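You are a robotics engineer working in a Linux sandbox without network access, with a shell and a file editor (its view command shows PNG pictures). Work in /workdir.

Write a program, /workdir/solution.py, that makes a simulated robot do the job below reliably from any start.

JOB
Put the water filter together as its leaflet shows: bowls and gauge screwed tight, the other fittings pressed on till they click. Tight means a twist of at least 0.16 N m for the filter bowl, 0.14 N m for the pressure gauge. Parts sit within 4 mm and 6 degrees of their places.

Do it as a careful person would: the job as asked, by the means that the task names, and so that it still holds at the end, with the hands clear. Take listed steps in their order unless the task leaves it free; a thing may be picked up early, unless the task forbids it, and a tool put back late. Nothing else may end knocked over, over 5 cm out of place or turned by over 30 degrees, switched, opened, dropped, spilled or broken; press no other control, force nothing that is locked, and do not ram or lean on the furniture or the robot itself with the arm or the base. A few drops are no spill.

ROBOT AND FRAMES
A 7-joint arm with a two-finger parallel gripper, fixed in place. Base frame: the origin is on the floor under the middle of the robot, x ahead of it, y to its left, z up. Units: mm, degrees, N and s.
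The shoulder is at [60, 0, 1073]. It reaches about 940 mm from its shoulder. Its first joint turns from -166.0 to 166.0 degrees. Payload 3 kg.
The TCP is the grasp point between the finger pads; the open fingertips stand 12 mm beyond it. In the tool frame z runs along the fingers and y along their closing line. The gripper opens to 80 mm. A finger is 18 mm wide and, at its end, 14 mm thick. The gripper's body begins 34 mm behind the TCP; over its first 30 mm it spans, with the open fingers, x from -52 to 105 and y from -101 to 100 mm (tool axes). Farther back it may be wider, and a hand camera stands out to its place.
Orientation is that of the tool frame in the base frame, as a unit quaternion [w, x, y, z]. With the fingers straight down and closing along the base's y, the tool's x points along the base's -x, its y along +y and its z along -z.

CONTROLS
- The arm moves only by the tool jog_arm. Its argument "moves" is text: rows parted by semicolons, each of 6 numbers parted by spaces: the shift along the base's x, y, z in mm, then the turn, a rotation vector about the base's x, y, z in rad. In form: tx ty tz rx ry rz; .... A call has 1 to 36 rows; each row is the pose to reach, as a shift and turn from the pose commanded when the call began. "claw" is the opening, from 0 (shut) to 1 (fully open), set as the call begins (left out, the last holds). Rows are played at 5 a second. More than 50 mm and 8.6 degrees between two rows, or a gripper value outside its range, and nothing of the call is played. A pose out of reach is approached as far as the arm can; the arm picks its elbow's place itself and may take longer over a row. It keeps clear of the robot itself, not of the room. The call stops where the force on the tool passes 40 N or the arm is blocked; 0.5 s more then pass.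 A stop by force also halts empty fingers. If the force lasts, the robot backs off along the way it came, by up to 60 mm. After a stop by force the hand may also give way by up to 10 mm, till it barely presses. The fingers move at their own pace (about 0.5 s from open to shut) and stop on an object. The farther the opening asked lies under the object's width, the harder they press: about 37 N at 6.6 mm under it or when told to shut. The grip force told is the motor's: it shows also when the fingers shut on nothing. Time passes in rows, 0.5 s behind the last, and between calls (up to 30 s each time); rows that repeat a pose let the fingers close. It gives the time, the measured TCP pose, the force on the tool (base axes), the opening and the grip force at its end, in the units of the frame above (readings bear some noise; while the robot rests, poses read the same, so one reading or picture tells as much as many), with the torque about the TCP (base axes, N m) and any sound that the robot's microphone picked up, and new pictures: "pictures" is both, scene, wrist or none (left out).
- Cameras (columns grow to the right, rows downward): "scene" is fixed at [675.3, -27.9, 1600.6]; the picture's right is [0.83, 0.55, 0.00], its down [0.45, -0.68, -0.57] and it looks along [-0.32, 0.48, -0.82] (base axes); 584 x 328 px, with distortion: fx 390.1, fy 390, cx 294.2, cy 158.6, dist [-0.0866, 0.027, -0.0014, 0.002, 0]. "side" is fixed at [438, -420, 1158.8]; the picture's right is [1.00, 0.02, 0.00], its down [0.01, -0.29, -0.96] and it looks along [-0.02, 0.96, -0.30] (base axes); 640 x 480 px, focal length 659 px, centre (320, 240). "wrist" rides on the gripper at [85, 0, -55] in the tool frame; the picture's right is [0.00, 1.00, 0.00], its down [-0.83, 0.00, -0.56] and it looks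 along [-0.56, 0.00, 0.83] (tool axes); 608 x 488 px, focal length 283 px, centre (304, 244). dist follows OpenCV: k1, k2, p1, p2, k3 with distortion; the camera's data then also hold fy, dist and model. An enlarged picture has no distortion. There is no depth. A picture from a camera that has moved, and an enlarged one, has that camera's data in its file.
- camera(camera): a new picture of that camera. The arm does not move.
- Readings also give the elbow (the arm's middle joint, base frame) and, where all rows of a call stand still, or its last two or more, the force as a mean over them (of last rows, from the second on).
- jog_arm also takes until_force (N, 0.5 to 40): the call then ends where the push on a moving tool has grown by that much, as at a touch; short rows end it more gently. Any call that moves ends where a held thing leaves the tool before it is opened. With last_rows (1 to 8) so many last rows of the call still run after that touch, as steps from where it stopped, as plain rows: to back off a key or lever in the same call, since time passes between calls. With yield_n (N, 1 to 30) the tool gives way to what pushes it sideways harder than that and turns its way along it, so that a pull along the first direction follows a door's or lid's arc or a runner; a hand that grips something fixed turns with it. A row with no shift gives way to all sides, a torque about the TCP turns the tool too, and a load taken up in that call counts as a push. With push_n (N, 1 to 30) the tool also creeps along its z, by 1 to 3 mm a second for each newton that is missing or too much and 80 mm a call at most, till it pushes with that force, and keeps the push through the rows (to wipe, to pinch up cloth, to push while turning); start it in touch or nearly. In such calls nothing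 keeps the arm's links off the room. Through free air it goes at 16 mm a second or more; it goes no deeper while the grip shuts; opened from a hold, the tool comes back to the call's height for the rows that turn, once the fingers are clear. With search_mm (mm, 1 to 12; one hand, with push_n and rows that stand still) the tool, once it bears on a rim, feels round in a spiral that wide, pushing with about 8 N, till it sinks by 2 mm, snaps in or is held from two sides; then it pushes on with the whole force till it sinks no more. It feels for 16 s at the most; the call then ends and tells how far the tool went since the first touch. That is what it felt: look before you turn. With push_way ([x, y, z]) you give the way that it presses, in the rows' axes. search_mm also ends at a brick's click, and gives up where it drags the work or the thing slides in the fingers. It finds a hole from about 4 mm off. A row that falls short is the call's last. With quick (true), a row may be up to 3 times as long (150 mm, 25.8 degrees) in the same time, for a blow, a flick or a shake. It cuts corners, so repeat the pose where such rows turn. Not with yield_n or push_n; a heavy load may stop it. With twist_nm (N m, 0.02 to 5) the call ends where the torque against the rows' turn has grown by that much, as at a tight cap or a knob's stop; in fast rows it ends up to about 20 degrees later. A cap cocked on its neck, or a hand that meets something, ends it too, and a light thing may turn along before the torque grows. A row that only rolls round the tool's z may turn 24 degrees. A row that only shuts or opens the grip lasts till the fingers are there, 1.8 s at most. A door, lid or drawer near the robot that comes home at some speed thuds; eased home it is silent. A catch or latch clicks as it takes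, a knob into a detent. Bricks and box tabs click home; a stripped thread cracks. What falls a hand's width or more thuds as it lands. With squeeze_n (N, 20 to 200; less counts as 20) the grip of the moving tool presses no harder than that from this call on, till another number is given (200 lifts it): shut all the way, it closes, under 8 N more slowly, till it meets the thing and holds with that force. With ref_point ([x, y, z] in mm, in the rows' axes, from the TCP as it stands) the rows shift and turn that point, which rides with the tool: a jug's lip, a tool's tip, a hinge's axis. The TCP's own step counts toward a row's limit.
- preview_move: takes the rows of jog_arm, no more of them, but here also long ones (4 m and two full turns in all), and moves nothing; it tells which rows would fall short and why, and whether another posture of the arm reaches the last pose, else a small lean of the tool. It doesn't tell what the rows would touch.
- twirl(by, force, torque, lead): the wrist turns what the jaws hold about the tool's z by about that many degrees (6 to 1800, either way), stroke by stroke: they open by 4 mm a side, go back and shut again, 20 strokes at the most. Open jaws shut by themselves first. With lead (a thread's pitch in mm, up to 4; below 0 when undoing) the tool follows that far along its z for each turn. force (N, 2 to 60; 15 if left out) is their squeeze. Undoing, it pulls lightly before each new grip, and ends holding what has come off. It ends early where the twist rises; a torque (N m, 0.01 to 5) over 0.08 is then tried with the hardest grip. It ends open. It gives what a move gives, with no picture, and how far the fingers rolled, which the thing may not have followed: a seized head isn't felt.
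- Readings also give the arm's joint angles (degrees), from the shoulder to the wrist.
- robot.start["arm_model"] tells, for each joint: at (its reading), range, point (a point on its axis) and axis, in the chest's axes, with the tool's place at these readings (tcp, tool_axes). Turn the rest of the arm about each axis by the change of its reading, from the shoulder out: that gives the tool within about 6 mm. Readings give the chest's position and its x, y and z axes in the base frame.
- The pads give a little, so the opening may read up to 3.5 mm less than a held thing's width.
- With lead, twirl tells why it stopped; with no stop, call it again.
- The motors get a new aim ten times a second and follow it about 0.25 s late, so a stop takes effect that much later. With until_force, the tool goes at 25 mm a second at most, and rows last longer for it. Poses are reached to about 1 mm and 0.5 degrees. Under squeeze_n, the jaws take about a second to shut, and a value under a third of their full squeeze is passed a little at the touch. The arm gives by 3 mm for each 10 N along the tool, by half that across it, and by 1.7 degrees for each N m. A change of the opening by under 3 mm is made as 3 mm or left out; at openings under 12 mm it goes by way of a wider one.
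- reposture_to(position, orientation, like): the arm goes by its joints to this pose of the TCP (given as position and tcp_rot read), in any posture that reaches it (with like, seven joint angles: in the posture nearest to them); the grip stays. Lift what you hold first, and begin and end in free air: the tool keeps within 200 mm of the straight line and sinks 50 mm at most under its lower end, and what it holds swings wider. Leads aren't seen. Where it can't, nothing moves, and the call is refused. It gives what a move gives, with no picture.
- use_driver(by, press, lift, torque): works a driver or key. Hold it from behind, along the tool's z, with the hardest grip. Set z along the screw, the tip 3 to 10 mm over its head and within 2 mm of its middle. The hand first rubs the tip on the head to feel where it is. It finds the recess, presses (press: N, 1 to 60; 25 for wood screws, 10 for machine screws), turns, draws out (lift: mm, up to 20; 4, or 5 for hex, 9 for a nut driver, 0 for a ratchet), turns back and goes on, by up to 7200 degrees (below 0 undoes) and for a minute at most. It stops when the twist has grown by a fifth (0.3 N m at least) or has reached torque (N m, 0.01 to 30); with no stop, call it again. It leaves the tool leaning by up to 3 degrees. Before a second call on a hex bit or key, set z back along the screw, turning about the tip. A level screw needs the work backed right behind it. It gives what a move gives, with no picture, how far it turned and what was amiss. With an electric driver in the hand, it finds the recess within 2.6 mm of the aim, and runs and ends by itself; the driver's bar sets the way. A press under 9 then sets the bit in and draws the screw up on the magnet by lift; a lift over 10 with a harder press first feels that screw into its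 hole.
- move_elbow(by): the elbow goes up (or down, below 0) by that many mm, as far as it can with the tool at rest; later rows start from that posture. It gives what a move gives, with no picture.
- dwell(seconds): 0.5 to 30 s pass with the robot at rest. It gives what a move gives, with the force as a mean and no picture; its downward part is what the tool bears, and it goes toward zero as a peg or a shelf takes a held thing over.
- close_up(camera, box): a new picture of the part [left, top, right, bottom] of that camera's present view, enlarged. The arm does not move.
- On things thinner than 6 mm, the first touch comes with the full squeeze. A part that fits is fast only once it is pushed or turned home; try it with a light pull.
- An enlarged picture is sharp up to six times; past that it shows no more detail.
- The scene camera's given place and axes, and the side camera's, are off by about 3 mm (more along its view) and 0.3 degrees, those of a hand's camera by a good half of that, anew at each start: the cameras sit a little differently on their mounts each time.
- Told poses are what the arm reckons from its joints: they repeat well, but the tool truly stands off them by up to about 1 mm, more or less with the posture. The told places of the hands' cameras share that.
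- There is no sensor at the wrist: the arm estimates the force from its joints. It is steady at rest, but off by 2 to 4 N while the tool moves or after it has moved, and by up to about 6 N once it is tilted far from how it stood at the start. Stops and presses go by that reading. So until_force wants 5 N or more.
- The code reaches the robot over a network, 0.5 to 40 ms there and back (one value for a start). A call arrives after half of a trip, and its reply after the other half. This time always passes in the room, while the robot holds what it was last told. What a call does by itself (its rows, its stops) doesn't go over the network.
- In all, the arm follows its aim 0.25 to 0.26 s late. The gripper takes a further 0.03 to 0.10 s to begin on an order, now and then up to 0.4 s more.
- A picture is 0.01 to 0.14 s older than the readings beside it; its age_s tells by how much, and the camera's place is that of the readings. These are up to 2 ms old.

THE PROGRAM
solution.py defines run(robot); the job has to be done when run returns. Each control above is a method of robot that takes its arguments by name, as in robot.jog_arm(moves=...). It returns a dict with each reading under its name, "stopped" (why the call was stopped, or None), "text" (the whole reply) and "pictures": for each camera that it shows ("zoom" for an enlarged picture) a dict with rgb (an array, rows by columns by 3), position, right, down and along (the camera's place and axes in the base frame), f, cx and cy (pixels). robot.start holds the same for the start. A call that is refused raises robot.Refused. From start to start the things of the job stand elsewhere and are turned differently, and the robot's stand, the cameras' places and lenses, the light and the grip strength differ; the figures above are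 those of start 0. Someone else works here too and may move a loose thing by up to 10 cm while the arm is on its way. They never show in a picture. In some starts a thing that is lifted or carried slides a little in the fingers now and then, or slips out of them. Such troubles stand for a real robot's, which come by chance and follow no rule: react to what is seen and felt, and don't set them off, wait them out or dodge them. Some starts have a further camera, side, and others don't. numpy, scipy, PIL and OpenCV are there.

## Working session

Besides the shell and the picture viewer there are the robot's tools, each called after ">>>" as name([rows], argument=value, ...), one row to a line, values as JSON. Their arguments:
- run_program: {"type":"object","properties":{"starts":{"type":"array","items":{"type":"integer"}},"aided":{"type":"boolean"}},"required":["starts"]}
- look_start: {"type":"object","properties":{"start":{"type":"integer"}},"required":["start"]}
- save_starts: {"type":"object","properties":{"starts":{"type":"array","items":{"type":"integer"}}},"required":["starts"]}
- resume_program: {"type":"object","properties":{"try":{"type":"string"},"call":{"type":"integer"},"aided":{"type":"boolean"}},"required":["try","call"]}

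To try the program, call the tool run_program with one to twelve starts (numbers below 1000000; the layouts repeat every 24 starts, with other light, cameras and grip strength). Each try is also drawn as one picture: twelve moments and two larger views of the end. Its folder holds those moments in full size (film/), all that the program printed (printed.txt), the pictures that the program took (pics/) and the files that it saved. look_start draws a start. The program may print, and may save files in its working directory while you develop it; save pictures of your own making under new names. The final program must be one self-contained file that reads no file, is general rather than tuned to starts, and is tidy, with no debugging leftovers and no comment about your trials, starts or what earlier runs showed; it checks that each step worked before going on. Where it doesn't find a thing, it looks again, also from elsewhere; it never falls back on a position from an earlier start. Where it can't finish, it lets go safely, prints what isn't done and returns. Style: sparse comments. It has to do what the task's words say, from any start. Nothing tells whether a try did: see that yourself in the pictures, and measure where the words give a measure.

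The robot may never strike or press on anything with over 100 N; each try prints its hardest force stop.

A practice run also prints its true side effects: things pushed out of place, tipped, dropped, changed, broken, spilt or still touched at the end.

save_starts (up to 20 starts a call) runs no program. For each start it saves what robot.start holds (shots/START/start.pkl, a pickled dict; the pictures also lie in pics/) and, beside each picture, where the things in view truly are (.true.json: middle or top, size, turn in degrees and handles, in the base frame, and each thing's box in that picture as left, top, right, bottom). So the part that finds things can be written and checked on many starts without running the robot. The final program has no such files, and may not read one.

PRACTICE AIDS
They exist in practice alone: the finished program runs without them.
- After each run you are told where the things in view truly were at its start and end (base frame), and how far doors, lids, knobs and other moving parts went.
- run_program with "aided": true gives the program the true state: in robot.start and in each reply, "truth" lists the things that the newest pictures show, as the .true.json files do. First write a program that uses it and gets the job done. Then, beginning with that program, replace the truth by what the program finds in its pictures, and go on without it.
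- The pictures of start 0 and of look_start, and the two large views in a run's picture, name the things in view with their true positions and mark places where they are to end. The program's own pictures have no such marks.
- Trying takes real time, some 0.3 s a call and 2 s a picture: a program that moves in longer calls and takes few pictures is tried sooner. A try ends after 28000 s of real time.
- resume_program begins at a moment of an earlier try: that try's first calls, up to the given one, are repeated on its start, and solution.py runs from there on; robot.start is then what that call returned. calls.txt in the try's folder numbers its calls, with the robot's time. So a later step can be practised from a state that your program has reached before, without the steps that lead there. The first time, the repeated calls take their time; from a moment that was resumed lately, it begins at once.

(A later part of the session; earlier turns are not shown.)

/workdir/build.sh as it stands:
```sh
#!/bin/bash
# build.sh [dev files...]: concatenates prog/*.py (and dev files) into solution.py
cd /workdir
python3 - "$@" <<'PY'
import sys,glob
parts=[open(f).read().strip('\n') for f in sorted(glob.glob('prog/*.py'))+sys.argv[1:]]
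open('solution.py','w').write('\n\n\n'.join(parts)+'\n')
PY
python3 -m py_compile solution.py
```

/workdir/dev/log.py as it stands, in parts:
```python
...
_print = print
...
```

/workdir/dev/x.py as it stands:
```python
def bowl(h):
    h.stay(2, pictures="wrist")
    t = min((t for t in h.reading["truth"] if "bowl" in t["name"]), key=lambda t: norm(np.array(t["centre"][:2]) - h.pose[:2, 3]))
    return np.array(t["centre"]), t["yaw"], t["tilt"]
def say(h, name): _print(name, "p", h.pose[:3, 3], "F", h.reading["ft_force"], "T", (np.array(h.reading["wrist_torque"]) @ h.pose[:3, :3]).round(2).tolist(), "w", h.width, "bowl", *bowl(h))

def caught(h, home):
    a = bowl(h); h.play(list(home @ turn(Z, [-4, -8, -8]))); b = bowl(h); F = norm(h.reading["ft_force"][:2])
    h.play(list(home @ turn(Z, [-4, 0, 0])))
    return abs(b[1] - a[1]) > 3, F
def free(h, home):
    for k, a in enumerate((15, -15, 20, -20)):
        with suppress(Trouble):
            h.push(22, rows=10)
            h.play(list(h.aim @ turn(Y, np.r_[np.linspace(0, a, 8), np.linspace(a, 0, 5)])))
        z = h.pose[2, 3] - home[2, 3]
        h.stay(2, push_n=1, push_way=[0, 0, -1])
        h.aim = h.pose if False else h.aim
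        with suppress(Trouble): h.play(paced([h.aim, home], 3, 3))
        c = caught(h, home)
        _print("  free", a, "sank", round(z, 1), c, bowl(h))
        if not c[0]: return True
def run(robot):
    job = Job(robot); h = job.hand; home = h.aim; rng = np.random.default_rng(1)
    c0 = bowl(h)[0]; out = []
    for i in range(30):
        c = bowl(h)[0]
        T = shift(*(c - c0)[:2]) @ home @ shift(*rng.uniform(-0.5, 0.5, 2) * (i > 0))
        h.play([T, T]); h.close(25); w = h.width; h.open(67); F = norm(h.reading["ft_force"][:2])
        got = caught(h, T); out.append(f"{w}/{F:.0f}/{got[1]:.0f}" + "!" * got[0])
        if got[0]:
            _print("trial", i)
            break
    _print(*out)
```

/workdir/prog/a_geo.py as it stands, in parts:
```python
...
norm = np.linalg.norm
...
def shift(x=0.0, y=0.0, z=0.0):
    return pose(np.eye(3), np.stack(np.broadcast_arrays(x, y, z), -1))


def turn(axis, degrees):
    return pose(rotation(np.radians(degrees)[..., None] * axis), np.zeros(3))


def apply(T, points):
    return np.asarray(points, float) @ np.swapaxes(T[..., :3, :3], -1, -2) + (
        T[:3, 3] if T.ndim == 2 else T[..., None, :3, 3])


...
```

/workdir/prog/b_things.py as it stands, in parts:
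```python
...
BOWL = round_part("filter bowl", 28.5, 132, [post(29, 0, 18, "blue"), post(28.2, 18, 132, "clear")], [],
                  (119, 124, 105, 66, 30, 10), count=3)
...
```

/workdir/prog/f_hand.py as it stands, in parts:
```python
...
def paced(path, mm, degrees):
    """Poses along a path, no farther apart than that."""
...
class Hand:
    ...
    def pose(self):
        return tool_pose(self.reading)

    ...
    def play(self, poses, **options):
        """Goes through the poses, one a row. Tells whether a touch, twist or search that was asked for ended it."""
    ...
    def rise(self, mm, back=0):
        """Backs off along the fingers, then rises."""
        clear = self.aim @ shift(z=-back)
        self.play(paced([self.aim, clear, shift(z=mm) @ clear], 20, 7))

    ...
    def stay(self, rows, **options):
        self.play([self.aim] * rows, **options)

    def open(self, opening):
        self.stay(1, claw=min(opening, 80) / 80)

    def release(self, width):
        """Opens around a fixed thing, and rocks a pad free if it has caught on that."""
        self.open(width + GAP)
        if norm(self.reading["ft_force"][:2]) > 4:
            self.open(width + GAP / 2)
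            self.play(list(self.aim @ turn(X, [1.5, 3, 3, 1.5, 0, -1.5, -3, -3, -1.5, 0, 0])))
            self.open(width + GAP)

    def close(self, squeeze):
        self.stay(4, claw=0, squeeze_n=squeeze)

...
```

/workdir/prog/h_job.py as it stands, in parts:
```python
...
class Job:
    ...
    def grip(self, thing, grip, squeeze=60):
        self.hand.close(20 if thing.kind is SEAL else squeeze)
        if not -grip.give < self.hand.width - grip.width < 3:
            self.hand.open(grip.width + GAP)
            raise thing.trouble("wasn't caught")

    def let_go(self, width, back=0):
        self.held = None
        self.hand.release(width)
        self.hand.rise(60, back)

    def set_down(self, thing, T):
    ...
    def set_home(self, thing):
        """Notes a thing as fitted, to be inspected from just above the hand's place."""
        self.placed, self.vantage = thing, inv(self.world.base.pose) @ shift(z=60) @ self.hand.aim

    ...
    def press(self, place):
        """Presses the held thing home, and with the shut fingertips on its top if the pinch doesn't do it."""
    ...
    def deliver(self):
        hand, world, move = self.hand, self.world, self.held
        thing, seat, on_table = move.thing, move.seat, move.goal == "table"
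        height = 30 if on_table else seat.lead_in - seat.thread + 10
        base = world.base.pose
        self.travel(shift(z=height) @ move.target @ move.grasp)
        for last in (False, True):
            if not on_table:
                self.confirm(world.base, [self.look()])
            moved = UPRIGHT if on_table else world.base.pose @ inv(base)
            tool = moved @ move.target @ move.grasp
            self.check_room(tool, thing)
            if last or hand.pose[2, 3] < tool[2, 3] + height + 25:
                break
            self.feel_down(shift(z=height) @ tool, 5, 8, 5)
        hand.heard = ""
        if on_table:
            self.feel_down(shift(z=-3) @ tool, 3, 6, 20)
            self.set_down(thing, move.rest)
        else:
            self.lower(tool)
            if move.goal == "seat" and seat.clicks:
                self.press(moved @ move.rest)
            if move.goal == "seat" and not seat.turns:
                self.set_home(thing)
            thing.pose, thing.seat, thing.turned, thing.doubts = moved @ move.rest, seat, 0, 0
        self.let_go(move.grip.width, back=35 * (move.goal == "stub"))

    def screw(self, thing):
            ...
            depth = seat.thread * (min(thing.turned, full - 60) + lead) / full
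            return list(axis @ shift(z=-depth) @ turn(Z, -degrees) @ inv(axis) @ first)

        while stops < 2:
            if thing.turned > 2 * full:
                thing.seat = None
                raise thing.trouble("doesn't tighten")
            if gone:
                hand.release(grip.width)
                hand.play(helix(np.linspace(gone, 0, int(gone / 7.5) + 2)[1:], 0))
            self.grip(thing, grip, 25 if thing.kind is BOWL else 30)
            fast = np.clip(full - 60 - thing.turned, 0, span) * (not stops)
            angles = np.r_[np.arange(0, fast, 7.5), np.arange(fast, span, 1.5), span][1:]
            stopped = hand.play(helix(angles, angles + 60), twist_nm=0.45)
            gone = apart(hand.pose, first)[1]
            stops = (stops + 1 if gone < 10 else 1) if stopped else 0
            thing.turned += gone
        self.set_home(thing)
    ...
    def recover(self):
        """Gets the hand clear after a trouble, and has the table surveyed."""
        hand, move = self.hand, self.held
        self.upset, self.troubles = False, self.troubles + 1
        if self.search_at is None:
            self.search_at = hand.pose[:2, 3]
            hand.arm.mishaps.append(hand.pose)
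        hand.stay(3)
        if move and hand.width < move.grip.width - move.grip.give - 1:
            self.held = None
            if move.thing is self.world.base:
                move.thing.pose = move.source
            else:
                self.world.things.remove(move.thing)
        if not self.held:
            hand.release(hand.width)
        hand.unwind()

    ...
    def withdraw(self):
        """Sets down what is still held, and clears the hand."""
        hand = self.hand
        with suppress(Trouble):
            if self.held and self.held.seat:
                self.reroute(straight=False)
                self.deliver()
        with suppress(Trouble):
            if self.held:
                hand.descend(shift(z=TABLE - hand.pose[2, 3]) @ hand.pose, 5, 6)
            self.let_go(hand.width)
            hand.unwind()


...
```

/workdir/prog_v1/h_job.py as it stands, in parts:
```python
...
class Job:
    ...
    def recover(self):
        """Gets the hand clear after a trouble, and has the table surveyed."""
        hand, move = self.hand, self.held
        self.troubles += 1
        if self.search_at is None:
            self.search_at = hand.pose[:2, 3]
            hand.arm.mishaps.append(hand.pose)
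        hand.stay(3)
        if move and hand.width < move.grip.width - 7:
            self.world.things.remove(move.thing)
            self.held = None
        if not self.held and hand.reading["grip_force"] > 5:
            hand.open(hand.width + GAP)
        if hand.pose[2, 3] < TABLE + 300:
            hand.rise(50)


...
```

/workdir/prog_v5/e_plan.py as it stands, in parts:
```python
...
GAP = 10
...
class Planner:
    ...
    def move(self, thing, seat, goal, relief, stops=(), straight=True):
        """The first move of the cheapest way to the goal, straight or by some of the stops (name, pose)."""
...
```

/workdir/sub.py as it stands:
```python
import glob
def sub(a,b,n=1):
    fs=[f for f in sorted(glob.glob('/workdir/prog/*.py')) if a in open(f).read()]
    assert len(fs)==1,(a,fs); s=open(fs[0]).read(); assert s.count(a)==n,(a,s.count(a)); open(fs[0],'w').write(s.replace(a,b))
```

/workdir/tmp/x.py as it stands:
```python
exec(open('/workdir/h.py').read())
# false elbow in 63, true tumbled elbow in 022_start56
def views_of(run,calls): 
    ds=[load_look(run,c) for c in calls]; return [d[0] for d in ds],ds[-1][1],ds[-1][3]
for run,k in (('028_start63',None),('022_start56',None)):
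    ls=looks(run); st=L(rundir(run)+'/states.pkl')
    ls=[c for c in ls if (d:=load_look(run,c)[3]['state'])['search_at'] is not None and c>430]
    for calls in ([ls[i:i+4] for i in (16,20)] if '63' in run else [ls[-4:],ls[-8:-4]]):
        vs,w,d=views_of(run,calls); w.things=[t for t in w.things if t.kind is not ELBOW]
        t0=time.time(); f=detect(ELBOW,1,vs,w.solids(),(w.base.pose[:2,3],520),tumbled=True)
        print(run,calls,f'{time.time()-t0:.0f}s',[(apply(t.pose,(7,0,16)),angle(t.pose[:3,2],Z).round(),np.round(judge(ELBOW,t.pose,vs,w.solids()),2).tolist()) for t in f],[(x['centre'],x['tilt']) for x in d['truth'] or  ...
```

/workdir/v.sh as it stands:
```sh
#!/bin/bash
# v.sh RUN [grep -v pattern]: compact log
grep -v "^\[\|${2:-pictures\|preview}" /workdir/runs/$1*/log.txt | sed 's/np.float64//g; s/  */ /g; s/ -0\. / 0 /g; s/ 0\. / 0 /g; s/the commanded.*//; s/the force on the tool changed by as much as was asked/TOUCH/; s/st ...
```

```bash
cd /workdir && python3 - <<'E'
s=open('dev/x.py').read()
s=s[:s.index('def run(')]+'''
def run(robot):
    job = Job(robot); h = job.hand; home = h.aim
    def trial(name, T, *steps):
        h.play([T, T, T])
        for o in steps: h.stay(2, claw=o / 80)
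        h.close(25); w = h.width; F0 = h.reading["ft_force"]; h.open(67); F = norm(h.reading["ft_force"][:2])
        got = caught(h, T); _print(name, w, F0, round(F, 1), got, *bowl(h))
        if got[0]: raise SystemExit
    with suppress(SystemExit):
        trial("gentle", home, 59.5, 56.5)
        trial("tilt", home @ turn(Y, 7.5))
        trial("higher", shift(z=5) @ home)
        trial("control", home)
        for a in (1, -1, 2, -2, 3, -3): trial(f"roll {a}", home @ turn(Z, a))
'''
open('dev/x.py','w').write(s)
E
./build.sh dev/log.py dev/_resume.py dev/x.py
```

```text
(no output)
```

>>> resume_program(try="048_start106", call=192, aided=true)

```text
start 106: the program ran to its end; ended at 529 s after 82 calls; force stops 0; side effects: none; picture: runs/059_start106/film.png
truly, at the start (base frame, mm): filter base middle [492.0, 476.0, 770.0], turned 47.0 degrees; cartridge seal middle [322.0, 641.0, 736.0], turned 65.0 degrees; sediment cartridge middle [143.0, 542.0, 777.0], turned -172.0 degrees; cartridge seal middle [480.0, 715.0, 736.0], turned -171.0 degrees; carbon cartridge middle [413.0, 773.0, 777.0], turned 147.0 degrees; cartridge seal middle [504.0, 317.0, 736.0], turned 36.0 degrees; ceramic cartridge middle [337.0, 749.0, 777.0], turned 20.0 degrees; filter bowl middle [758.0, 430.0, 758.0], turned -179.0 degrees; filter bowl middle [637.0, 440.0, 758.0], turned 46.0 degrees; filter bowl middle [613.0, 235.0, 758.0], turned 92.0 degrees; inlet elbow middle [361.0, 579.0, 740.0], turned 180.0 degrees; pressure gauge middle [281.0, 508.0, 744.0], turned -99.0 degrees; drain cap middle [411.0, 223.0, 740.0], turned 115.0 degrees; tap knob middle [663.0, 298.0, 742.0], turned 169.0 degrees; filter spout middle [489.0, 240.0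, 815.0], turned -45.0 degrees; spout holder middle [486.0, 242.0, 743.0], turned -45.0 degrees
truly, at the end (base frame, mm): filter base middle [487.0, 474.0, 770.0], turned 46.0 degrees; cartridge seal middle [409.0, 431.0, 784.0], turned 50.0 degrees; sediment cartridge middle [410.0, 431.0, 837.0], turned -126.0 degrees; cartridge seal middle [468.0, 491.0, 784.0], turned -111.0 degrees; carbon cartridge middle [468.0, 492.0, 837.0], turned -122.0 degrees; cartridge seal middle [528.0, 553.0, 784.0], turned -132.0 degrees; ceramic cartridge middle [527.0, 553.0, 837.0], turned -24.0 degrees; filter bowl middle [758.0, 430.0, 758.0], turned -179.0 degrees; filter bowl middle [410.0, 431.0, 836.0], turned -5.0 degrees; filter bowl middle [469.0, 492.0, 828.0], turned -43.0 degrees; inlet elbow middle [361.0, 579.0, 740.0], turned 180.0 degrees; pressure gauge middle [281.0, 508.0, 744.0], turned -99.0 degrees; drain cap middle [411.0, 223.0, 740.0], turned 115.0 degrees; filter spout middle [489.0, 240.0, 815.0], turned -45.0 degrees; spout holder middle [486.0, 242.0, 743.0], turned -45.0 degrees; jar lid middle [173.0, 683.0, 738.0], turned 45.0 degrees
gentle 56.1 [7.6, 0.4, -2.0] 1.4 (False, np.float64(1.118033988749895)) [412. 431. 836.] -5.0 0
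tilt 55.8 [6.3, 2.8, -1.2] 0.2 (False, np.float64(1.044030650891055)) [411. 431. 836.] -5.0 0
higher 55.8 [5.2, -0.6, -1.1] 0.6 (False, np.float64(0.7810249675906654)) [411. 430. 836.] -5.0 0
control 55.8 [5.1, 1.9, -1.8] 1.7 (False, np.float64(1.8788294228055935)) [411. 430. 836.] -5.0 0
roll 1 55.8 [5.3, -1.7, -0.4] 1.4 (False, np.float64(1.16619037896906)) [410. 430. 836.] -5.0 0
roll -1 56.1 [3.0, -1.0, -1.6] 1.3 (False, np.float64(1.47648230602334)) [410. 431. 836.] -4.0 0
roll 2 55.5 [3.6, -0.9, -0.9] 1.3 (False, np.float64(2.0)) [410. 431. 836.] -4.0 0
roll -2 56.1 [0.9, 0.4, -0.8] 0.8 (False, np.float64(0.5099019513592785)) [410. 431. 836.] -4.0 0
roll 3 55.5 [0.9, 0.0, -2.3] 1.1 (False, np.float64(1.1704699910719625)) [410. 431. 836.] -5.0 0
roll -3 56.4 [0.3, -0.2, -1.4] 0.3 (False, np.float64(1.1313708498984762)) [410. 431. 836.] -5.0 0
```

```bash
cd /workdir && python3 - <<'E'
s=open('dev/x.py').read()
s=s[:s.index('def free(')]+'''
def dip(h):
    home = h.aim; F = h.reading["ft_force"][2]
    h.play([shift(z=-4) @ home] * 3); d = h.reading["ft_force"][2] - F
    h.play([home] * 2) if False else None
    return d
def run(robot):
    job = Job(robot); h = job.hand; home = h.aim
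    h.open(67); say(h, "open"); F0 = h.reading["ft_force"][2]; low = shift(z=-7) @ home
    h.play([shift(z=-4) @ home] * 3); say(h, "dip"); h.aim = shift(z=-4) @ home
    for a in TW:
        try:
            h.play(list(low @ turn(Y, np.linspace(0, a, 10)))); h.aim = low @ turn(Y, a); say(h, f"twist {a} cam z {apply(h.pose, [85, 0, -55])[2] - h.pose[2, 3]:.0f}")
            h.play(list(low @ turn(Y, np.r_[np.linspace(a, 0, 6), 0]))); h.aim = low; say(h, "back")
        except Trouble as e: _print(e); h.play(paced([h.aim, low], 3, 3)); h.aim = low; say(h, "back")
        if h.reading["ft_force"][2] - F0 < 6: break
    h.play([home] * 3); _print(caught(h, home))
TW = (-12, -18, -24, 12, 18)
'''
open('dev/x.py','w').write(s)
E
./build.sh dev/log.py dev/_resume.py dev/x.py
```

```text
(no output)
```

>>> resume_program(try="048_start106", call=193, aided=true)

```text
start 106: the program ran to its end; ended at 453 s after 13 calls; force stops 0; side effects: none; picture: runs/060_start106/film.png
truly, at the start (base frame, mm): filter base middle [492.0, 476.0, 770.0], turned 47.0 degrees; cartridge seal middle [322.0, 641.0, 736.0], turned 65.0 degrees; sediment cartridge middle [143.0, 542.0, 777.0], turned -172.0 degrees; cartridge seal middle [480.0, 715.0, 736.0], turned -171.0 degrees; carbon cartridge middle [413.0, 773.0, 777.0], turned 147.0 degrees; cartridge seal middle [504.0, 317.0, 736.0], turned 36.0 degrees; ceramic cartridge middle [337.0, 749.0, 777.0], turned 20.0 degrees; filter bowl middle [758.0, 430.0, 758.0], turned -179.0 degrees; filter bowl middle [637.0, 440.0, 758.0], turned 46.0 degrees; filter bowl middle [613.0, 235.0, 758.0], turned 92.0 degrees; inlet elbow middle [361.0, 579.0, 740.0], turned 180.0 degrees; pressure gauge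 middle [281.0, 508.0, 744.0], turned -99.0 degrees; drain cap middle [411.0, 223.0, 740.0], turned 115.0 degrees; tap knob middle [663.0, 298.0, 742.0], turned 169.0 degrees; filter spout middle [489.0, 240.0, 815.0], turned -45.0 degrees; spout holder middle [486.0, 242.0, 743.0], turned -45.0 degrees
truly, at the end (base frame, mm): filter base middle [490.0, 475.0, 770.0], turned 47.0 degrees; cartridge seal middle [412.0, 430.0, 784.0], turned 51.0 degrees; sediment cartridge middle [413.0, 430.0, 837.0], turned -125.0 degrees; cartridge seal middle [471.0, 492.0, 784.0], turned -110.0 degrees; carbon cartridge middle [471.0, 492.0, 837.0], turned -123.0 degrees; cartridge seal middle [529.0, 555.0, 784.0], turned -130.0 degrees; ceramic cartridge middle [529.0, 554.0, 837.0], turned -20.0 degrees; filter bowl middle [758.0, 430.0, 758.0], turned -179.0 degrees; filter bowl middle [413.0, 430.0, 836.0], turned -5.0 degrees; filter bowl middle [471.0, 492.0, 828.0], turned -42.0 degrees; inlet elbow middle [361.0, 579.0, 740.0], turned 180.0 degrees; pressure gauge middle [281.0, 508.0, 744.0], turned -99.0 degrees; drain cap middle [411.0, 223.0, 740.0], turned 115.0 degrees; filter spout middle [489.0, 240.0, 815.0], turned -45.0 degrees; spout holder middle [486.0, 242.0, 743.0], turned -45.0 degrees; jar lid middle [173.0, 683.0, 738.0], turned 45.0 degrees
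open p [407.5 429.5 892. ] F [-5.9, -3.0, 1.0] T [0.26, -0.19, 0.12] w 66.0 bowl [413. 431. 836.] -5.0 0
dip p [408.3 429.6 891.9] F [-15.3, -7.8, 10.6] T [0.5, -0.24, 0.08] w 65.1 bowl [413. 431. 836.] -5.0 0
twist -12 cam z 46 p [413.7 425.  894.5] F [-8.4, -10.2, 18.9] T [0.64, 2.91, -0.08] w 65.7 bowl [413. 430. 836.] -5.0 0
back p [411.6 430.3 884.6] F [0.5, -0.2, -1.1] T [-0.08, -0.07, 0.09] w 66.6 bowl [413. 430. 836.] -5.0 0
(False, np.float64(0.9219544457292888))
```

>>> resume_program(try="048_start106", call=195, aided=true)

```text
start 106: the program ran to its end; ended at 457 s after 13 calls; force stops 0; side effects: none; picture: runs/061_start106/film.png
truly, at the start (base frame, mm): filter base middle [492.0, 476.0, 770.0], turned 47.0 degrees; cartridge seal middle [322.0, 641.0, 736.0], turned 65.0 degrees; sediment cartridge middle [143.0, 542.0, 777.0], turned -172.0 degrees; cartridge seal middle [480.0, 715.0, 736.0], turned -171.0 degrees; carbon cartridge middle [413.0, 773.0, 777.0], turned 147.0 degrees; cartridge seal middle [504.0, 317.0, 736.0], turned 36.0 degrees; ceramic cartridge middle [337.0, 749.0, 777.0], turned 20.0 degrees; filter bowl middle [758.0, 430.0, 758.0], turned -179.0 degrees; filter bowl middle [637.0, 440.0, 758.0], turned 46.0 degrees; filter bowl middle [613.0, 235.0, 758.0], turned 92.0 degrees; inlet elbow middle [361.0, 579.0, 740.0], turned 180.0 degrees; pressure gauge middle [281.0, 508.0, 744.0], turned -99.0 degrees; drain cap middle [411.0, 223.0, 740.0], turned 115.0 degrees; tap knob middle [663.0, 298.0, 742.0], turned 169.0 degrees; filter spout middle [489.0, 240.0, 815.0], turned -45.0 degrees; spout holder middle [486.0, 242.0, 743.0], turned -45.0 degrees
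truly, at the end (base frame, mm): filter base middle [485.0, 473.0, 770.0], turned 48.0 degrees; cartridge seal middle [409.0, 427.0, 784.0], turned 52.0 degrees; sediment cartridge middle [409.0, 427.0, 837.0], turned -127.0 degrees; cartridge seal middle [466.0, 490.0, 784.0], turned -109.0 degrees; carbon cartridge middle [466.0, 490.0, 837.0], turned -122.0 degrees; cartridge seal middle [523.0, 553.0, 784.0], turned -130.0 degrees; ceramic cartridge middle [523.0, 553.0, 837.0], turned -25.0 degrees; filter bowl middle [758.0, 430.0, 758.0], turned -179.0 degrees; filter bowl middle [409.0, 427.0, 835.0], turned -109.0 degrees; filter bowl middle [466.0, 490.0, 828.0], turned -41.0 degrees; inlet elbow middle [361.0, 579.0, 740.0], turned 180.0 degrees; pressure gauge middle [281.0, 508.0, 744.0], turned -99.0 degrees; drain cap middle [411.0, 223.0, 740.0], turned 115.0 degrees; tap knob middle [663.0, 298.0, 742.0], turned 169.0 degrees; filter spout middle [489.0, 240.0, 815.0], turned -45.0 degrees; spout holder middle [486.0, 242.0, 743.0], turned -45.0 degrees
open p [411.1 430.7 891. ] F [0.5, 3.6, -1.8] T [0.23, -0.02, -0.12] w 66.3 bowl [410. 426. 835.] -110.0 0
dip p [411.1 430.8 890.9] F [2.9, 2.0, 8.1] T [0.58, -0.17, -0.16] w 66.3 bowl [410. 426. 835.] -110.0 0
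twist -12 cam z 45 p [405.  433.7 892.9] F [-1.7, 2.0, 19.2] T [0.99, 3.49, -0.04] w 66.6 bowl [406. 428. 837.] -109.0 2
back p [415.1 427.5 874.8] F [0.5, -1.2, -1.5] T [-0.26, 0.04, 0.09] w 66.6 bowl [409. 427. 835.] -110.0 0
(False, np.float64(1.2806248474865698))
```

```bash
cd /workdir && python3 - <<'E'
from sub import sub
s=open('prog/f_hand.py').read()
a=s.index('    def release(self, width):'); b=s.index('    def close(self, squeeze):')
s=s[:a]+'''    def unjam(self):
        """An open pad may still cling to a bowl's wall. A dip feels that, and a twist under load undoes it."""
        home, claw = self.aim, self.width / 80
        for twist in (12, -12, 17, -17):
            before = self.reading["ft_force"][2]
            self.play([shift(z=-5) @ home] * 2, claw=claw)
            if self.reading["ft_force"][2] < before + 7.5:
                return
            with suppress(Trouble):
                angles = np.interp(range(18), (0, 9, 11, 17), (0, twist, twist, 0))
                self.play(list(shift(z=-7) @ home @ turn(Y, angles)), claw=claw)
            self.play(paced([self.aim, home], 5, 3) + [home], claw=claw)

'''+s[b:]
open('prog/f_hand.py','w').write(s)
sub('''    def let_go(self, width, back=0):
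        self.held = None
        self.hand.release(width)
        self.hand.rise(60, back)
''','''    def release(self, thing, grip):
        self.held = None
        self.hand.open(grip.width + GAP)
        if thing.kind is BOWL:
            self.hand.unjam()
''')
sub('''        self.let_go(move.grip.width, back=35 * (move.goal == "stub"))
''','''        self.release(thing, move.grip)
        hand.rise(60, back=35 * (move.goal == "stub"))
''')
sub('''                hand.release(grip.width)
''','''                self.release(thing, grip)
''')
sub('''        self.set_home(thing)
        self.let_go(grip.width)
''','''        self.release(thing, grip)
        hand.rise(60)
        self.set_home(thing)
''')
sub('''            hand.release(hand.width)
''','''            hand.open(hand.width + GAP)
''')
sub('''            self.let_go(hand.width)
''','''            hand.open(hand.width + GAP)
''')
sub('''            if move.goal == "seat" and not seat.turns:
                self.set_home(thing)
''','')
sub('''        hand.rise(60, back=35 * (move.goal == "stub"))
''','''        hand.rise(60, back=35 * (move.goal == "stub"))
''')
E
grep -n "set_home" -A2 prog/h_job.py | head -30
```

```text
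132:    def set_home(self, thing):
133-        """Notes a thing as fitted, to be inspected from just above the hand's place."""
134-        self.placed, self.vantage = thing, inv(self.world.base.pose) @ shift(z=60) @ self.hand.aim
--
239:        self.set_home(thing)
240-
241-    def inspect(self, thing):
```

```bash
cd /workdir && python3 - <<'E'
from sub import sub
sub('''        self.release(thing, grip)
        hand.rise(60)
        self.set_home(thing)
''','''        self.set_home(thing)
        self.release(thing, grip)
        hand.rise(60)
''')
sub('''                self.press(moved @ move.rest)
''','''                self.press(moved @ move.rest)
            if move.goal == "seat" and not seat.turns:
                self.set_home(thing)
''')
s=open('dev/x.py').read()
s=s[:s.index('def dip(')]+'''
def run(robot):
    job = Job(robot); h = job.hand; home = h.aim
    h.open(67); h.unjam(); h.play([home] * 2); say(h, "after"); _print(caught(h, home))
'''
open('dev/x.py','w').write(s)
E
./build.sh dev/log.py dev/_resume.py dev/x.py
```

```text
(no output)
```

>>> resume_program(try="048_start106", call=193, aided=true)

```text
start 106: the program ran to its end; ended at 458 s after 14 calls; force stops 0; side effects: none; picture: runs/062_start106/film.png
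truly, at the start (base frame, mm): filter base middle [492.0, 476.0, 770.0], turned 47.0 degrees; cartridge seal middle [322.0, 641.0, 736.0], turned 65.0 degrees; sediment cartridge middle [143.0, 542.0, 777.0], turned -172.0 degrees; cartridge seal middle [480.0, 715.0, 736.0], turned -171.0 degrees; carbon cartridge middle [413.0, 773.0, 777.0], turned 147.0 degrees; cartridge seal middle [504.0, 317.0, 736.0], turned 36.0 degrees; ceramic cartridge middle [337.0, 749.0, 777.0], turned 20.0 degrees; filter bowl middle [758.0, 430.0, 758.0], turned -179.0 degrees; filter bowl middle [637.0, 440.0, 758.0], turned 46.0 degrees; filter bowl middle [613.0, 235.0, 758.0], turned 92.0 degrees; inlet elbow middle [361.0, 579.0, 740.0], turned 180.0 degrees; pressure gauge middle [281.0, 508.0, 744.0], turned -99.0 degrees; drain cap middle [411.0, 223.0, 740.0], turned 115.0 degrees; tap knob middle [663.0, 298.0, 742.0], turned 169.0 degrees; filter spout middle [489.0, 240.0, 815.0], turned -45.0 degrees; spout holder middle [486.0, 242.0, 743.0], turned -45.0 degrees
truly, at the end (base frame, mm): filter base middle [492.0, 475.0, 770.0], turned 48.0 degrees; cartridge seal middle [415.0, 429.0, 784.0], turned 52.0 degrees; sediment cartridge middle [416.0, 429.0, 837.0], turned -124.0 degrees; cartridge seal middle [472.0, 492.0, 784.0], turned -109.0 degrees; carbon cartridge middle [472.0, 492.0, 837.0], turned -120.0 degrees; cartridge seal middle [530.0, 556.0, 784.0], turned -130.0 degrees; ceramic cartridge middle [529.0, 555.0, 837.0], turned -22.0 degrees; filter bowl middle [758.0, 430.0, 758.0], turned -179.0 degrees; filter bowl middle [415.0, 429.0, 836.0], turned -4.0 degrees; filter bowl middle [472.0, 492.0, 828.0], turned -41.0 degrees; inlet elbow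 middle [361.0, 579.0, 740.0], turned 180.0 degrees; pressure gauge middle [281.0, 508.0, 744.0], turned -99.0 degrees; drain cap middle [411.0, 223.0, 740.0], turned 115.0 degrees; filter spout middle [489.0, 240.0, 815.0], turned -45.0 degrees; spout holder middle [486.0, 242.0, 743.0], turned -45.0 degrees; jar lid middle [173.0, 683.0, 738.0], turned 45.0 degrees
after p [410.4 430.3 892.1] F [0.6, 0.3, -0.4] T [-0.08, -0.14, 0.08] w 66.6 bowl [415. 429. 836.] -5.0 0
(False, np.float64(0.36055512754639896))
```

>>> resume_program(try="048_start106", call=195, aided=true)

```text
start 106: the program ran to its end; ended at 473 s after 19 calls; force stops 0; side effects: none; picture: runs/063_start106/film.png
truly, at the start (base frame, mm): filter base middle [492.0, 476.0, 770.0], turned 47.0 degrees; cartridge seal middle [322.0, 641.0, 736.0], turned 65.0 degrees; sediment cartridge middle [143.0, 542.0, 777.0], turned -172.0 degrees; cartridge seal middle [480.0, 715.0, 736.0], turned -171.0 degrees; carbon cartridge middle [413.0, 773.0, 777.0], turned 147.0 degrees; cartridge seal middle [504.0, 317.0, 736.0], turned 36.0 degrees; ceramic cartridge middle [337.0, 749.0, 777.0], turned 20.0 degrees; filter bowl middle [758.0, 430.0, 758.0], turned -179.0 degrees; filter bowl middle [637.0, 440.0, 758.0], turned 46.0 degrees; filter bowl middle [613.0, 235.0, 758.0], turned 92.0 degrees; inlet elbow middle [361.0, 579.0, 740.0], turned 180.0 degrees; pressure gauge middle [281.0, 508.0, 744.0], turned -99.0 degrees; drain cap middle [411.0, 223.0, 740.0], turned 115.0 degrees; tap knob middle [663.0, 298.0, 742.0], turned 169.0 degrees; filter spout middle [489.0, 240.0, 815.0], turned -45.0 degrees; spout holder middle [486.0, 242.0, 743.0], turned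 -45.0 degrees
truly, at the end (base frame, mm): filter base middle [479.0, 480.0, 770.0], turned 46.0 degrees; cartridge seal middle [401.0, 436.0, 784.0], turned 51.0 degrees; sediment cartridge middle [402.0, 436.0, 837.0], turned -126.0 degrees; cartridge seal middle [460.0, 497.0, 784.0], turned -111.0 degrees; carbon cartridge middle [460.0, 498.0, 837.0], turned -122.0 degrees; cartridge seal middle [519.0, 560.0, 784.0], turned -131.0 degrees; ceramic cartridge middle [519.0, 559.0, 837.0], turned -23.0 degrees; filter bowl middle [758.0, 430.0, 758.0], turned -179.0 degrees; filter bowl middle [402.0, 436.0, 835.0], turned -111.0 degrees; filter bowl middle [460.0, 498.0, 828.0], turned -43.0 degrees; inlet elbow middle [361.0, 579.0, 740.0], turned 180.0 degrees; pressure gauge middle [281.0, 508.0, 744.0], turned -99.0 degrees; drain cap middle [411.0, 223.0, 740.0], turned 115.0 degrees; tap knob middle [663.0, 298.0, 742.0], turned 169.0 degrees; filter spout middle [489.0, 240.0, 815.0], turned -45.0 degrees; spout holder middle [486.0, 242.0, 743.0], turned -45.0 degrees
after p [410.4 430.2 890. ] F [0.5, -0.6, -1.5] T [-0.11, 0.14, 0.09] w 66.6 bowl [402. 436. 835.] -111.0 0
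(False, np.float64(0.9219544457292886))
```

```bash
cd /workdir && for r in 062 063; do W=190 ./v.sh ${r}_start106 | sed 's/ q\[[^]]*\]//' | cut -c1-150 | head -9; done
```

```text
 #188 n1 {claw: 0.84} p[407.5 429.5 892.0] F[-5.9 -3.0 1.0] w66.0 g0 
 #189 n2 {claw: 0.82} p[407.7 429.5 891.8] F[-7.8 -5.6 10.7] w65.7 g0 
 #190 n18 {claw: 0.82} p[416.9 425.8 893.4] F[8.3 -13.5 16.3] w67.2 g3 
 #191 n3 {claw: 0.82} p[410.2 428.8 892.2] F[0.9 -5.0 0.7] w66.6 g0 
 #192 n2 {claw: 0.82} p[410.3 428.8 892.0] F[-0.6 -5.6 9.7] w66.3 g0 
 #193 n18 {claw: 0.82} p[410.2 430.3 884.6] F[0.6 0.3 -0.6] w66.6 g0 
 #194 n3 {claw: 0.82} p[410.4 430.2 892.0] F[0.5 -0.2 -1.3] w66.6 g0 
 #195 n2 {claw: 0.82} p[410.2 430.2 887.1] F[0.7 -0.5 0.0] w66.6 g0 
 #196 n2 {} p[410.4 430.3 892.1] F[0.6 0.3 -0.4] w66.6 g0 
 #188 n1 {claw: 0.84} p[411.1 430.7 891.0] F[0.6 3.6 -2.0] w66.3 g0 
 #189 n2 {claw: 0.83} p[411.1 430.9 890.9] F[2.5 1.3 10.0] w66.6 g0 
 #190 n18 {claw: 0.83} p[407.7 436.5 891.2] F[-5.5 11.9 12.6] w65.4 g0 
 #191 n3 {claw: 0.83} p[409.3 431.4 891.2] F[0.1 3.3 1.6] w66.3 g0 
 #192 n2 {claw: 0.83} p[409.4 431.6 891.1] F[-2.1 1.1 11.2] w66.6 g0 
 #193 n18 {claw: 0.83} p[409.4 431.5 891.1] F[-2.2 -0.8 15.2] w66.6 g1 
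 #194 n3 {claw: 0.83} p[409.4 431.3 891.3] F[-1.2 2.9 1.8] w66.3 g0 
 #195 n2 {claw: 0.83} p[409.4 431.4 891.2] F[-3.0 1.0 11.4] w66.6 g0 
 #196 n18 {claw: 0.83} p[407.5 438.4 893.3] F[-5.5 15.6 15.4] w65.1 g0 
```

```bash
cd /workdir && W=190 ./v.sh 063_start106 | sed 's/ q\[[^]]*\]//' | cut -c1-150 | sed -n 10,16p
```

```text
 #197 n3 {claw: 0.83} p[408.2 435.7 893.8] F[-3.1 12.7 4.1] w65.4 g0 
 #198 n2 {claw: 0.83} p[406.4 436.9 893.2] F[-6.7 12.5 12.4] w65.4 g0 
 #199 n18 {claw: 0.83} p[409.9 430.5 883.6] F[0.3 0.1 -1.7] w66.6 g0 
 #200 n3 {claw: 0.83} p[410.4 430.2 890.1] F[0.7 -0.7 -1.5] w66.6 g0 
 #201 n2 {} p[410.4 430.2 890.0] F[0.5 -0.6 -1.5] w66.6 g0 
 #204 n3 {} p[410.4 431.0 891.3] F[0.7 -0.7 -1.4] w66.6 g0 
 #206 n3 {} p[410.5 431.0 891.4] F[0.8 0.1 -0.9] w66.6 g0 
```

```bash
cd /workdir && python3 - <<'E'
from sub import sub
sub('''        for twist in (12, -12, 17, -17):''','''        for twist in (14, 17, 20, 20):''')
sub('''                angles = np.interp(range(18), (0, 9, 11, 17), (0, twist, twist, 0))
                self.play(list(shift(z=-7) @ home @ turn(Y, angles)), claw=claw)
''','''                swing = turn(Y, twist * np.sin(np.linspace(0, 2 * np.pi, 36)))
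                self.play(list(shift(z=-10) @ home @ swing), claw=claw)
''')
E
./build.sh dev/log.py dev/_resume.py dev/x.py
```

```text
(no output)
```

>>> resume_program(try="048_start106", call=195, aided=true)

```text
start 106: the program ran to its end; ended at 459 s after 11 calls; force stops 0; side effects: none; picture: runs/064_start106/film.png
truly, at the start (base frame, mm): filter base middle [492.0, 476.0, 770.0], turned 47.0 degrees; cartridge seal middle [322.0, 641.0, 736.0], turned 65.0 degrees; sediment cartridge middle [143.0, 542.0, 777.0], turned -172.0 degrees; cartridge seal middle [480.0, 715.0, 736.0], turned -171.0 degrees; carbon cartridge middle [413.0, 773.0, 777.0], turned 147.0 degrees; cartridge seal middle [504.0, 317.0, 736.0], turned 36.0 degrees; ceramic cartridge middle [337.0, 749.0, 777.0], turned 20.0 degrees; filter bowl middle [758.0, 430.0, 758.0], turned -179.0 degrees; filter bowl middle [637.0, 440.0, 758.0], turned 46.0 degrees; filter bowl middle [613.0, 235.0, 758.0], turned 92.0 degrees; inlet elbow middle [361.0, 579.0, 740.0], turned 180.0 degrees; pressure gauge middle [281.0, 508.0, 744.0], turned -99.0 degrees; drain cap middle [411.0, 223.0, 740.0], turned 115.0 degrees; tap knob middle [663.0, 298.0, 742.0], turned 169.0 degrees; filter spout middle [489.0, 240.0, 815.0], turned -45.0 degrees; spout holder middle [486.0, 242.0, 743.0], turned -45.0 degrees
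truly, at the end (base frame, mm): filter base middle [484.0, 476.0, 770.0], turned 45.0 degrees; cartridge seal middle [404.0, 435.0, 784.0], turned 49.0 degrees; sediment cartridge middle [405.0, 435.0, 837.0], turned -130.0 degrees; cartridge seal middle [465.0, 494.0, 784.0], turned -112.0 degrees; carbon cartridge middle [465.0, 494.0, 837.0], turned -122.0 degrees; cartridge seal middle [526.0, 555.0, 784.0], turned -132.0 degrees; ceramic cartridge middle [525.0, 554.0, 837.0], turned -22.0 degrees; filter bowl middle [758.0, 430.0, 758.0], turned -179.0 degrees; filter bowl middle [405.0, 435.0, 835.0], turned -109.0 degrees; filter bowl middle [465.0, 495.0, 828.0], turned -44.0 degrees; inlet elbow middle [361.0, 579.0, 740.0], turned 180.0 degrees; pressure gauge middle [281.0, 508.0, 744.0], turned -99.0 degrees; drain cap middle [411.0, 223.0, 740.0], turned 115.0 degrees; tap knob middle [663.0, 298.0, 742.0], turned 169.0 degrees; filter spout middle [489.0, 240.0, 815.0], turned -45.0 degrees; spout holder middle [486.0, 242.0, 743.0], turned -45.0 degrees
after p [409.6 430.3 890.5] F [0.2, 0.3, -1.1] T [0.02, 0.08, 0.14] w 66.6 bowl [405. 435. 835.] -109.0 0
(False, np.float64(0.6))
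```

>>> resume_program(try="048_start106", call=193, aided=true)

```text
start 106: the program ran to its end; ended at 455 s after 11 calls; force stops 0; side effects: wf bowl1 is still touched; picture: runs/065_start106/film.png
truly, at the start (base frame, mm): filter base middle [492.0, 476.0, 770.0], turned 47.0 degrees; cartridge seal middle [322.0, 641.0, 736.0], turned 65.0 degrees; sediment cartridge middle [143.0, 542.0, 777.0], turned -172.0 degrees; cartridge seal middle [480.0, 715.0, 736.0], turned -171.0 degrees; carbon cartridge middle [413.0, 773.0, 777.0], turned 147.0 degrees; cartridge seal middle [504.0, 317.0, 736.0], turned 36.0 degrees; ceramic cartridge middle [337.0, 749.0, 777.0], turned 20.0 degrees; filter bowl middle [758.0, 430.0, 758.0], turned -179.0 degrees; filter bowl middle [637.0, 440.0, 758.0], turned 46.0 degrees; filter bowl middle [613.0, 235.0, 758.0], turned 92.0 degrees; inlet elbow middle [361.0, 579.0, 740.0], turned 180.0 degrees; pressure gauge middle [281.0, 508.0, 744.0], turned -99.0 degrees; drain cap middle [411.0, 223.0, 740.0], turned 115.0 degrees; tap knob middle [663.0, 298.0, 742.0], turned 169.0 degrees; filter spout middle [489.0, 240.0, 815.0], turned -45.0 degrees; spout holder middle [486.0, 242.0, 743.0], turned -45.0 degrees
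truly, at the end (base frame, mm): filter base middle [492.0, 476.0, 770.0], turned 51.0 degrees; cartridge seal middle [418.0, 426.0, 784.0], turned 56.0 degrees; sediment cartridge middle [419.0, 427.0, 837.0], turned -121.0 degrees; cartridge seal middle [472.0, 492.0, 784.0], turned -106.0 degrees; carbon cartridge middle [471.0, 492.0, 837.0], turned -118.0 degrees; cartridge seal middle [526.0, 558.0, 784.0], turned -127.0 degrees; ceramic cartridge middle [526.0, 558.0, 837.0], turned -20.0 degrees; filter bowl middle [758.0, 430.0, 758.0], turned -179.0 degrees; filter bowl middle [418.0, 426.0, 837.0], turned -1.0 degrees; filter bowl middle [472.0, 492.0, 828.0], turned -38.0 degrees; inlet elbow middle [361.0, 579.0, 740.0], turned 180.0 degrees; pressure gauge middle [281.0, 508.0, 744.0], turned -99.0 degrees; drain cap middle [411.0, 223.0, 740.0], turned 115.0 degrees; filter spout middle [489.0, 240.0, 815.0], turned -45.0 degrees; spout holder middle [486.0, 242.0, 743.0], turned -45.0 degrees; jar lid middle [173.0, 683.0, 738.0], turned 45.0 degrees
after p [409.7 429.8 892.3] F [0.6, 0.5, -2.0] T [-0.18, -0.09, 0.14] w 66.6 bowl [417. 426. 837.] -1.0 1
(False, np.float64(0.8062257748298549))
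```

```bash
cd /workdir && for r in 064 065; do W=190 ./v.sh ${r}_start106 | sed 's/ q\[[^]]*\]//' | cut -c1-150 | grep claw; done
```

```text
 #188 n1 {claw: 0.84} p[411.1 430.7 891.0] F[0.5 3.6 -1.8] w66.3 g0 
 #189 n2 {claw: 0.83} p[411.1 430.8 890.9] F[2.5 1.4 9.9] w66.6 g0 
 #190 n36 {claw: 0.83} p[409.5 431.0 880.2] F[0.0 -1.2 -0.4] w66.6 g0 
 #191 n3 {claw: 0.83} p[409.6 430.2 890.5] F[0.2 -0.3 -0.7] w66.6 g0 
 #192 n2 {claw: 0.83} p[409.7 430.2 885.5] F[0.4 -0.5 -0.6] w66.6 g0 
 #188 n1 {claw: 0.84} p[407.5 429.5 892.0] F[-5.9 -3.0 1.0] w66.0 g0 
 #189 n2 {claw: 0.82} p[407.7 429.5 891.8] F[-7.8 -5.6 10.7] w65.7 g0 
 #190 n36 {claw: 0.82} p[413.7 430.1 883.5] F[10.2 0.4 0.5] w67.5 g5 
 #191 n3 {claw: 0.82} p[412.0 430.0 890.6] F[5.5 2.4 -4.5] w67.2 g2 
 #192 n2 {claw: 0.82} p[412.1 430.3 889.1] F[5.2 1.9 1.4] w67.2 g3 
```

```bash
cd /workdir && ./build.sh dev/log.py && ls runs/048_start110 | grep -v "^look"
```

```text
calls.txt
film
film.png
log.txt
pics
printed.txt
solution.py
states.pkl
```

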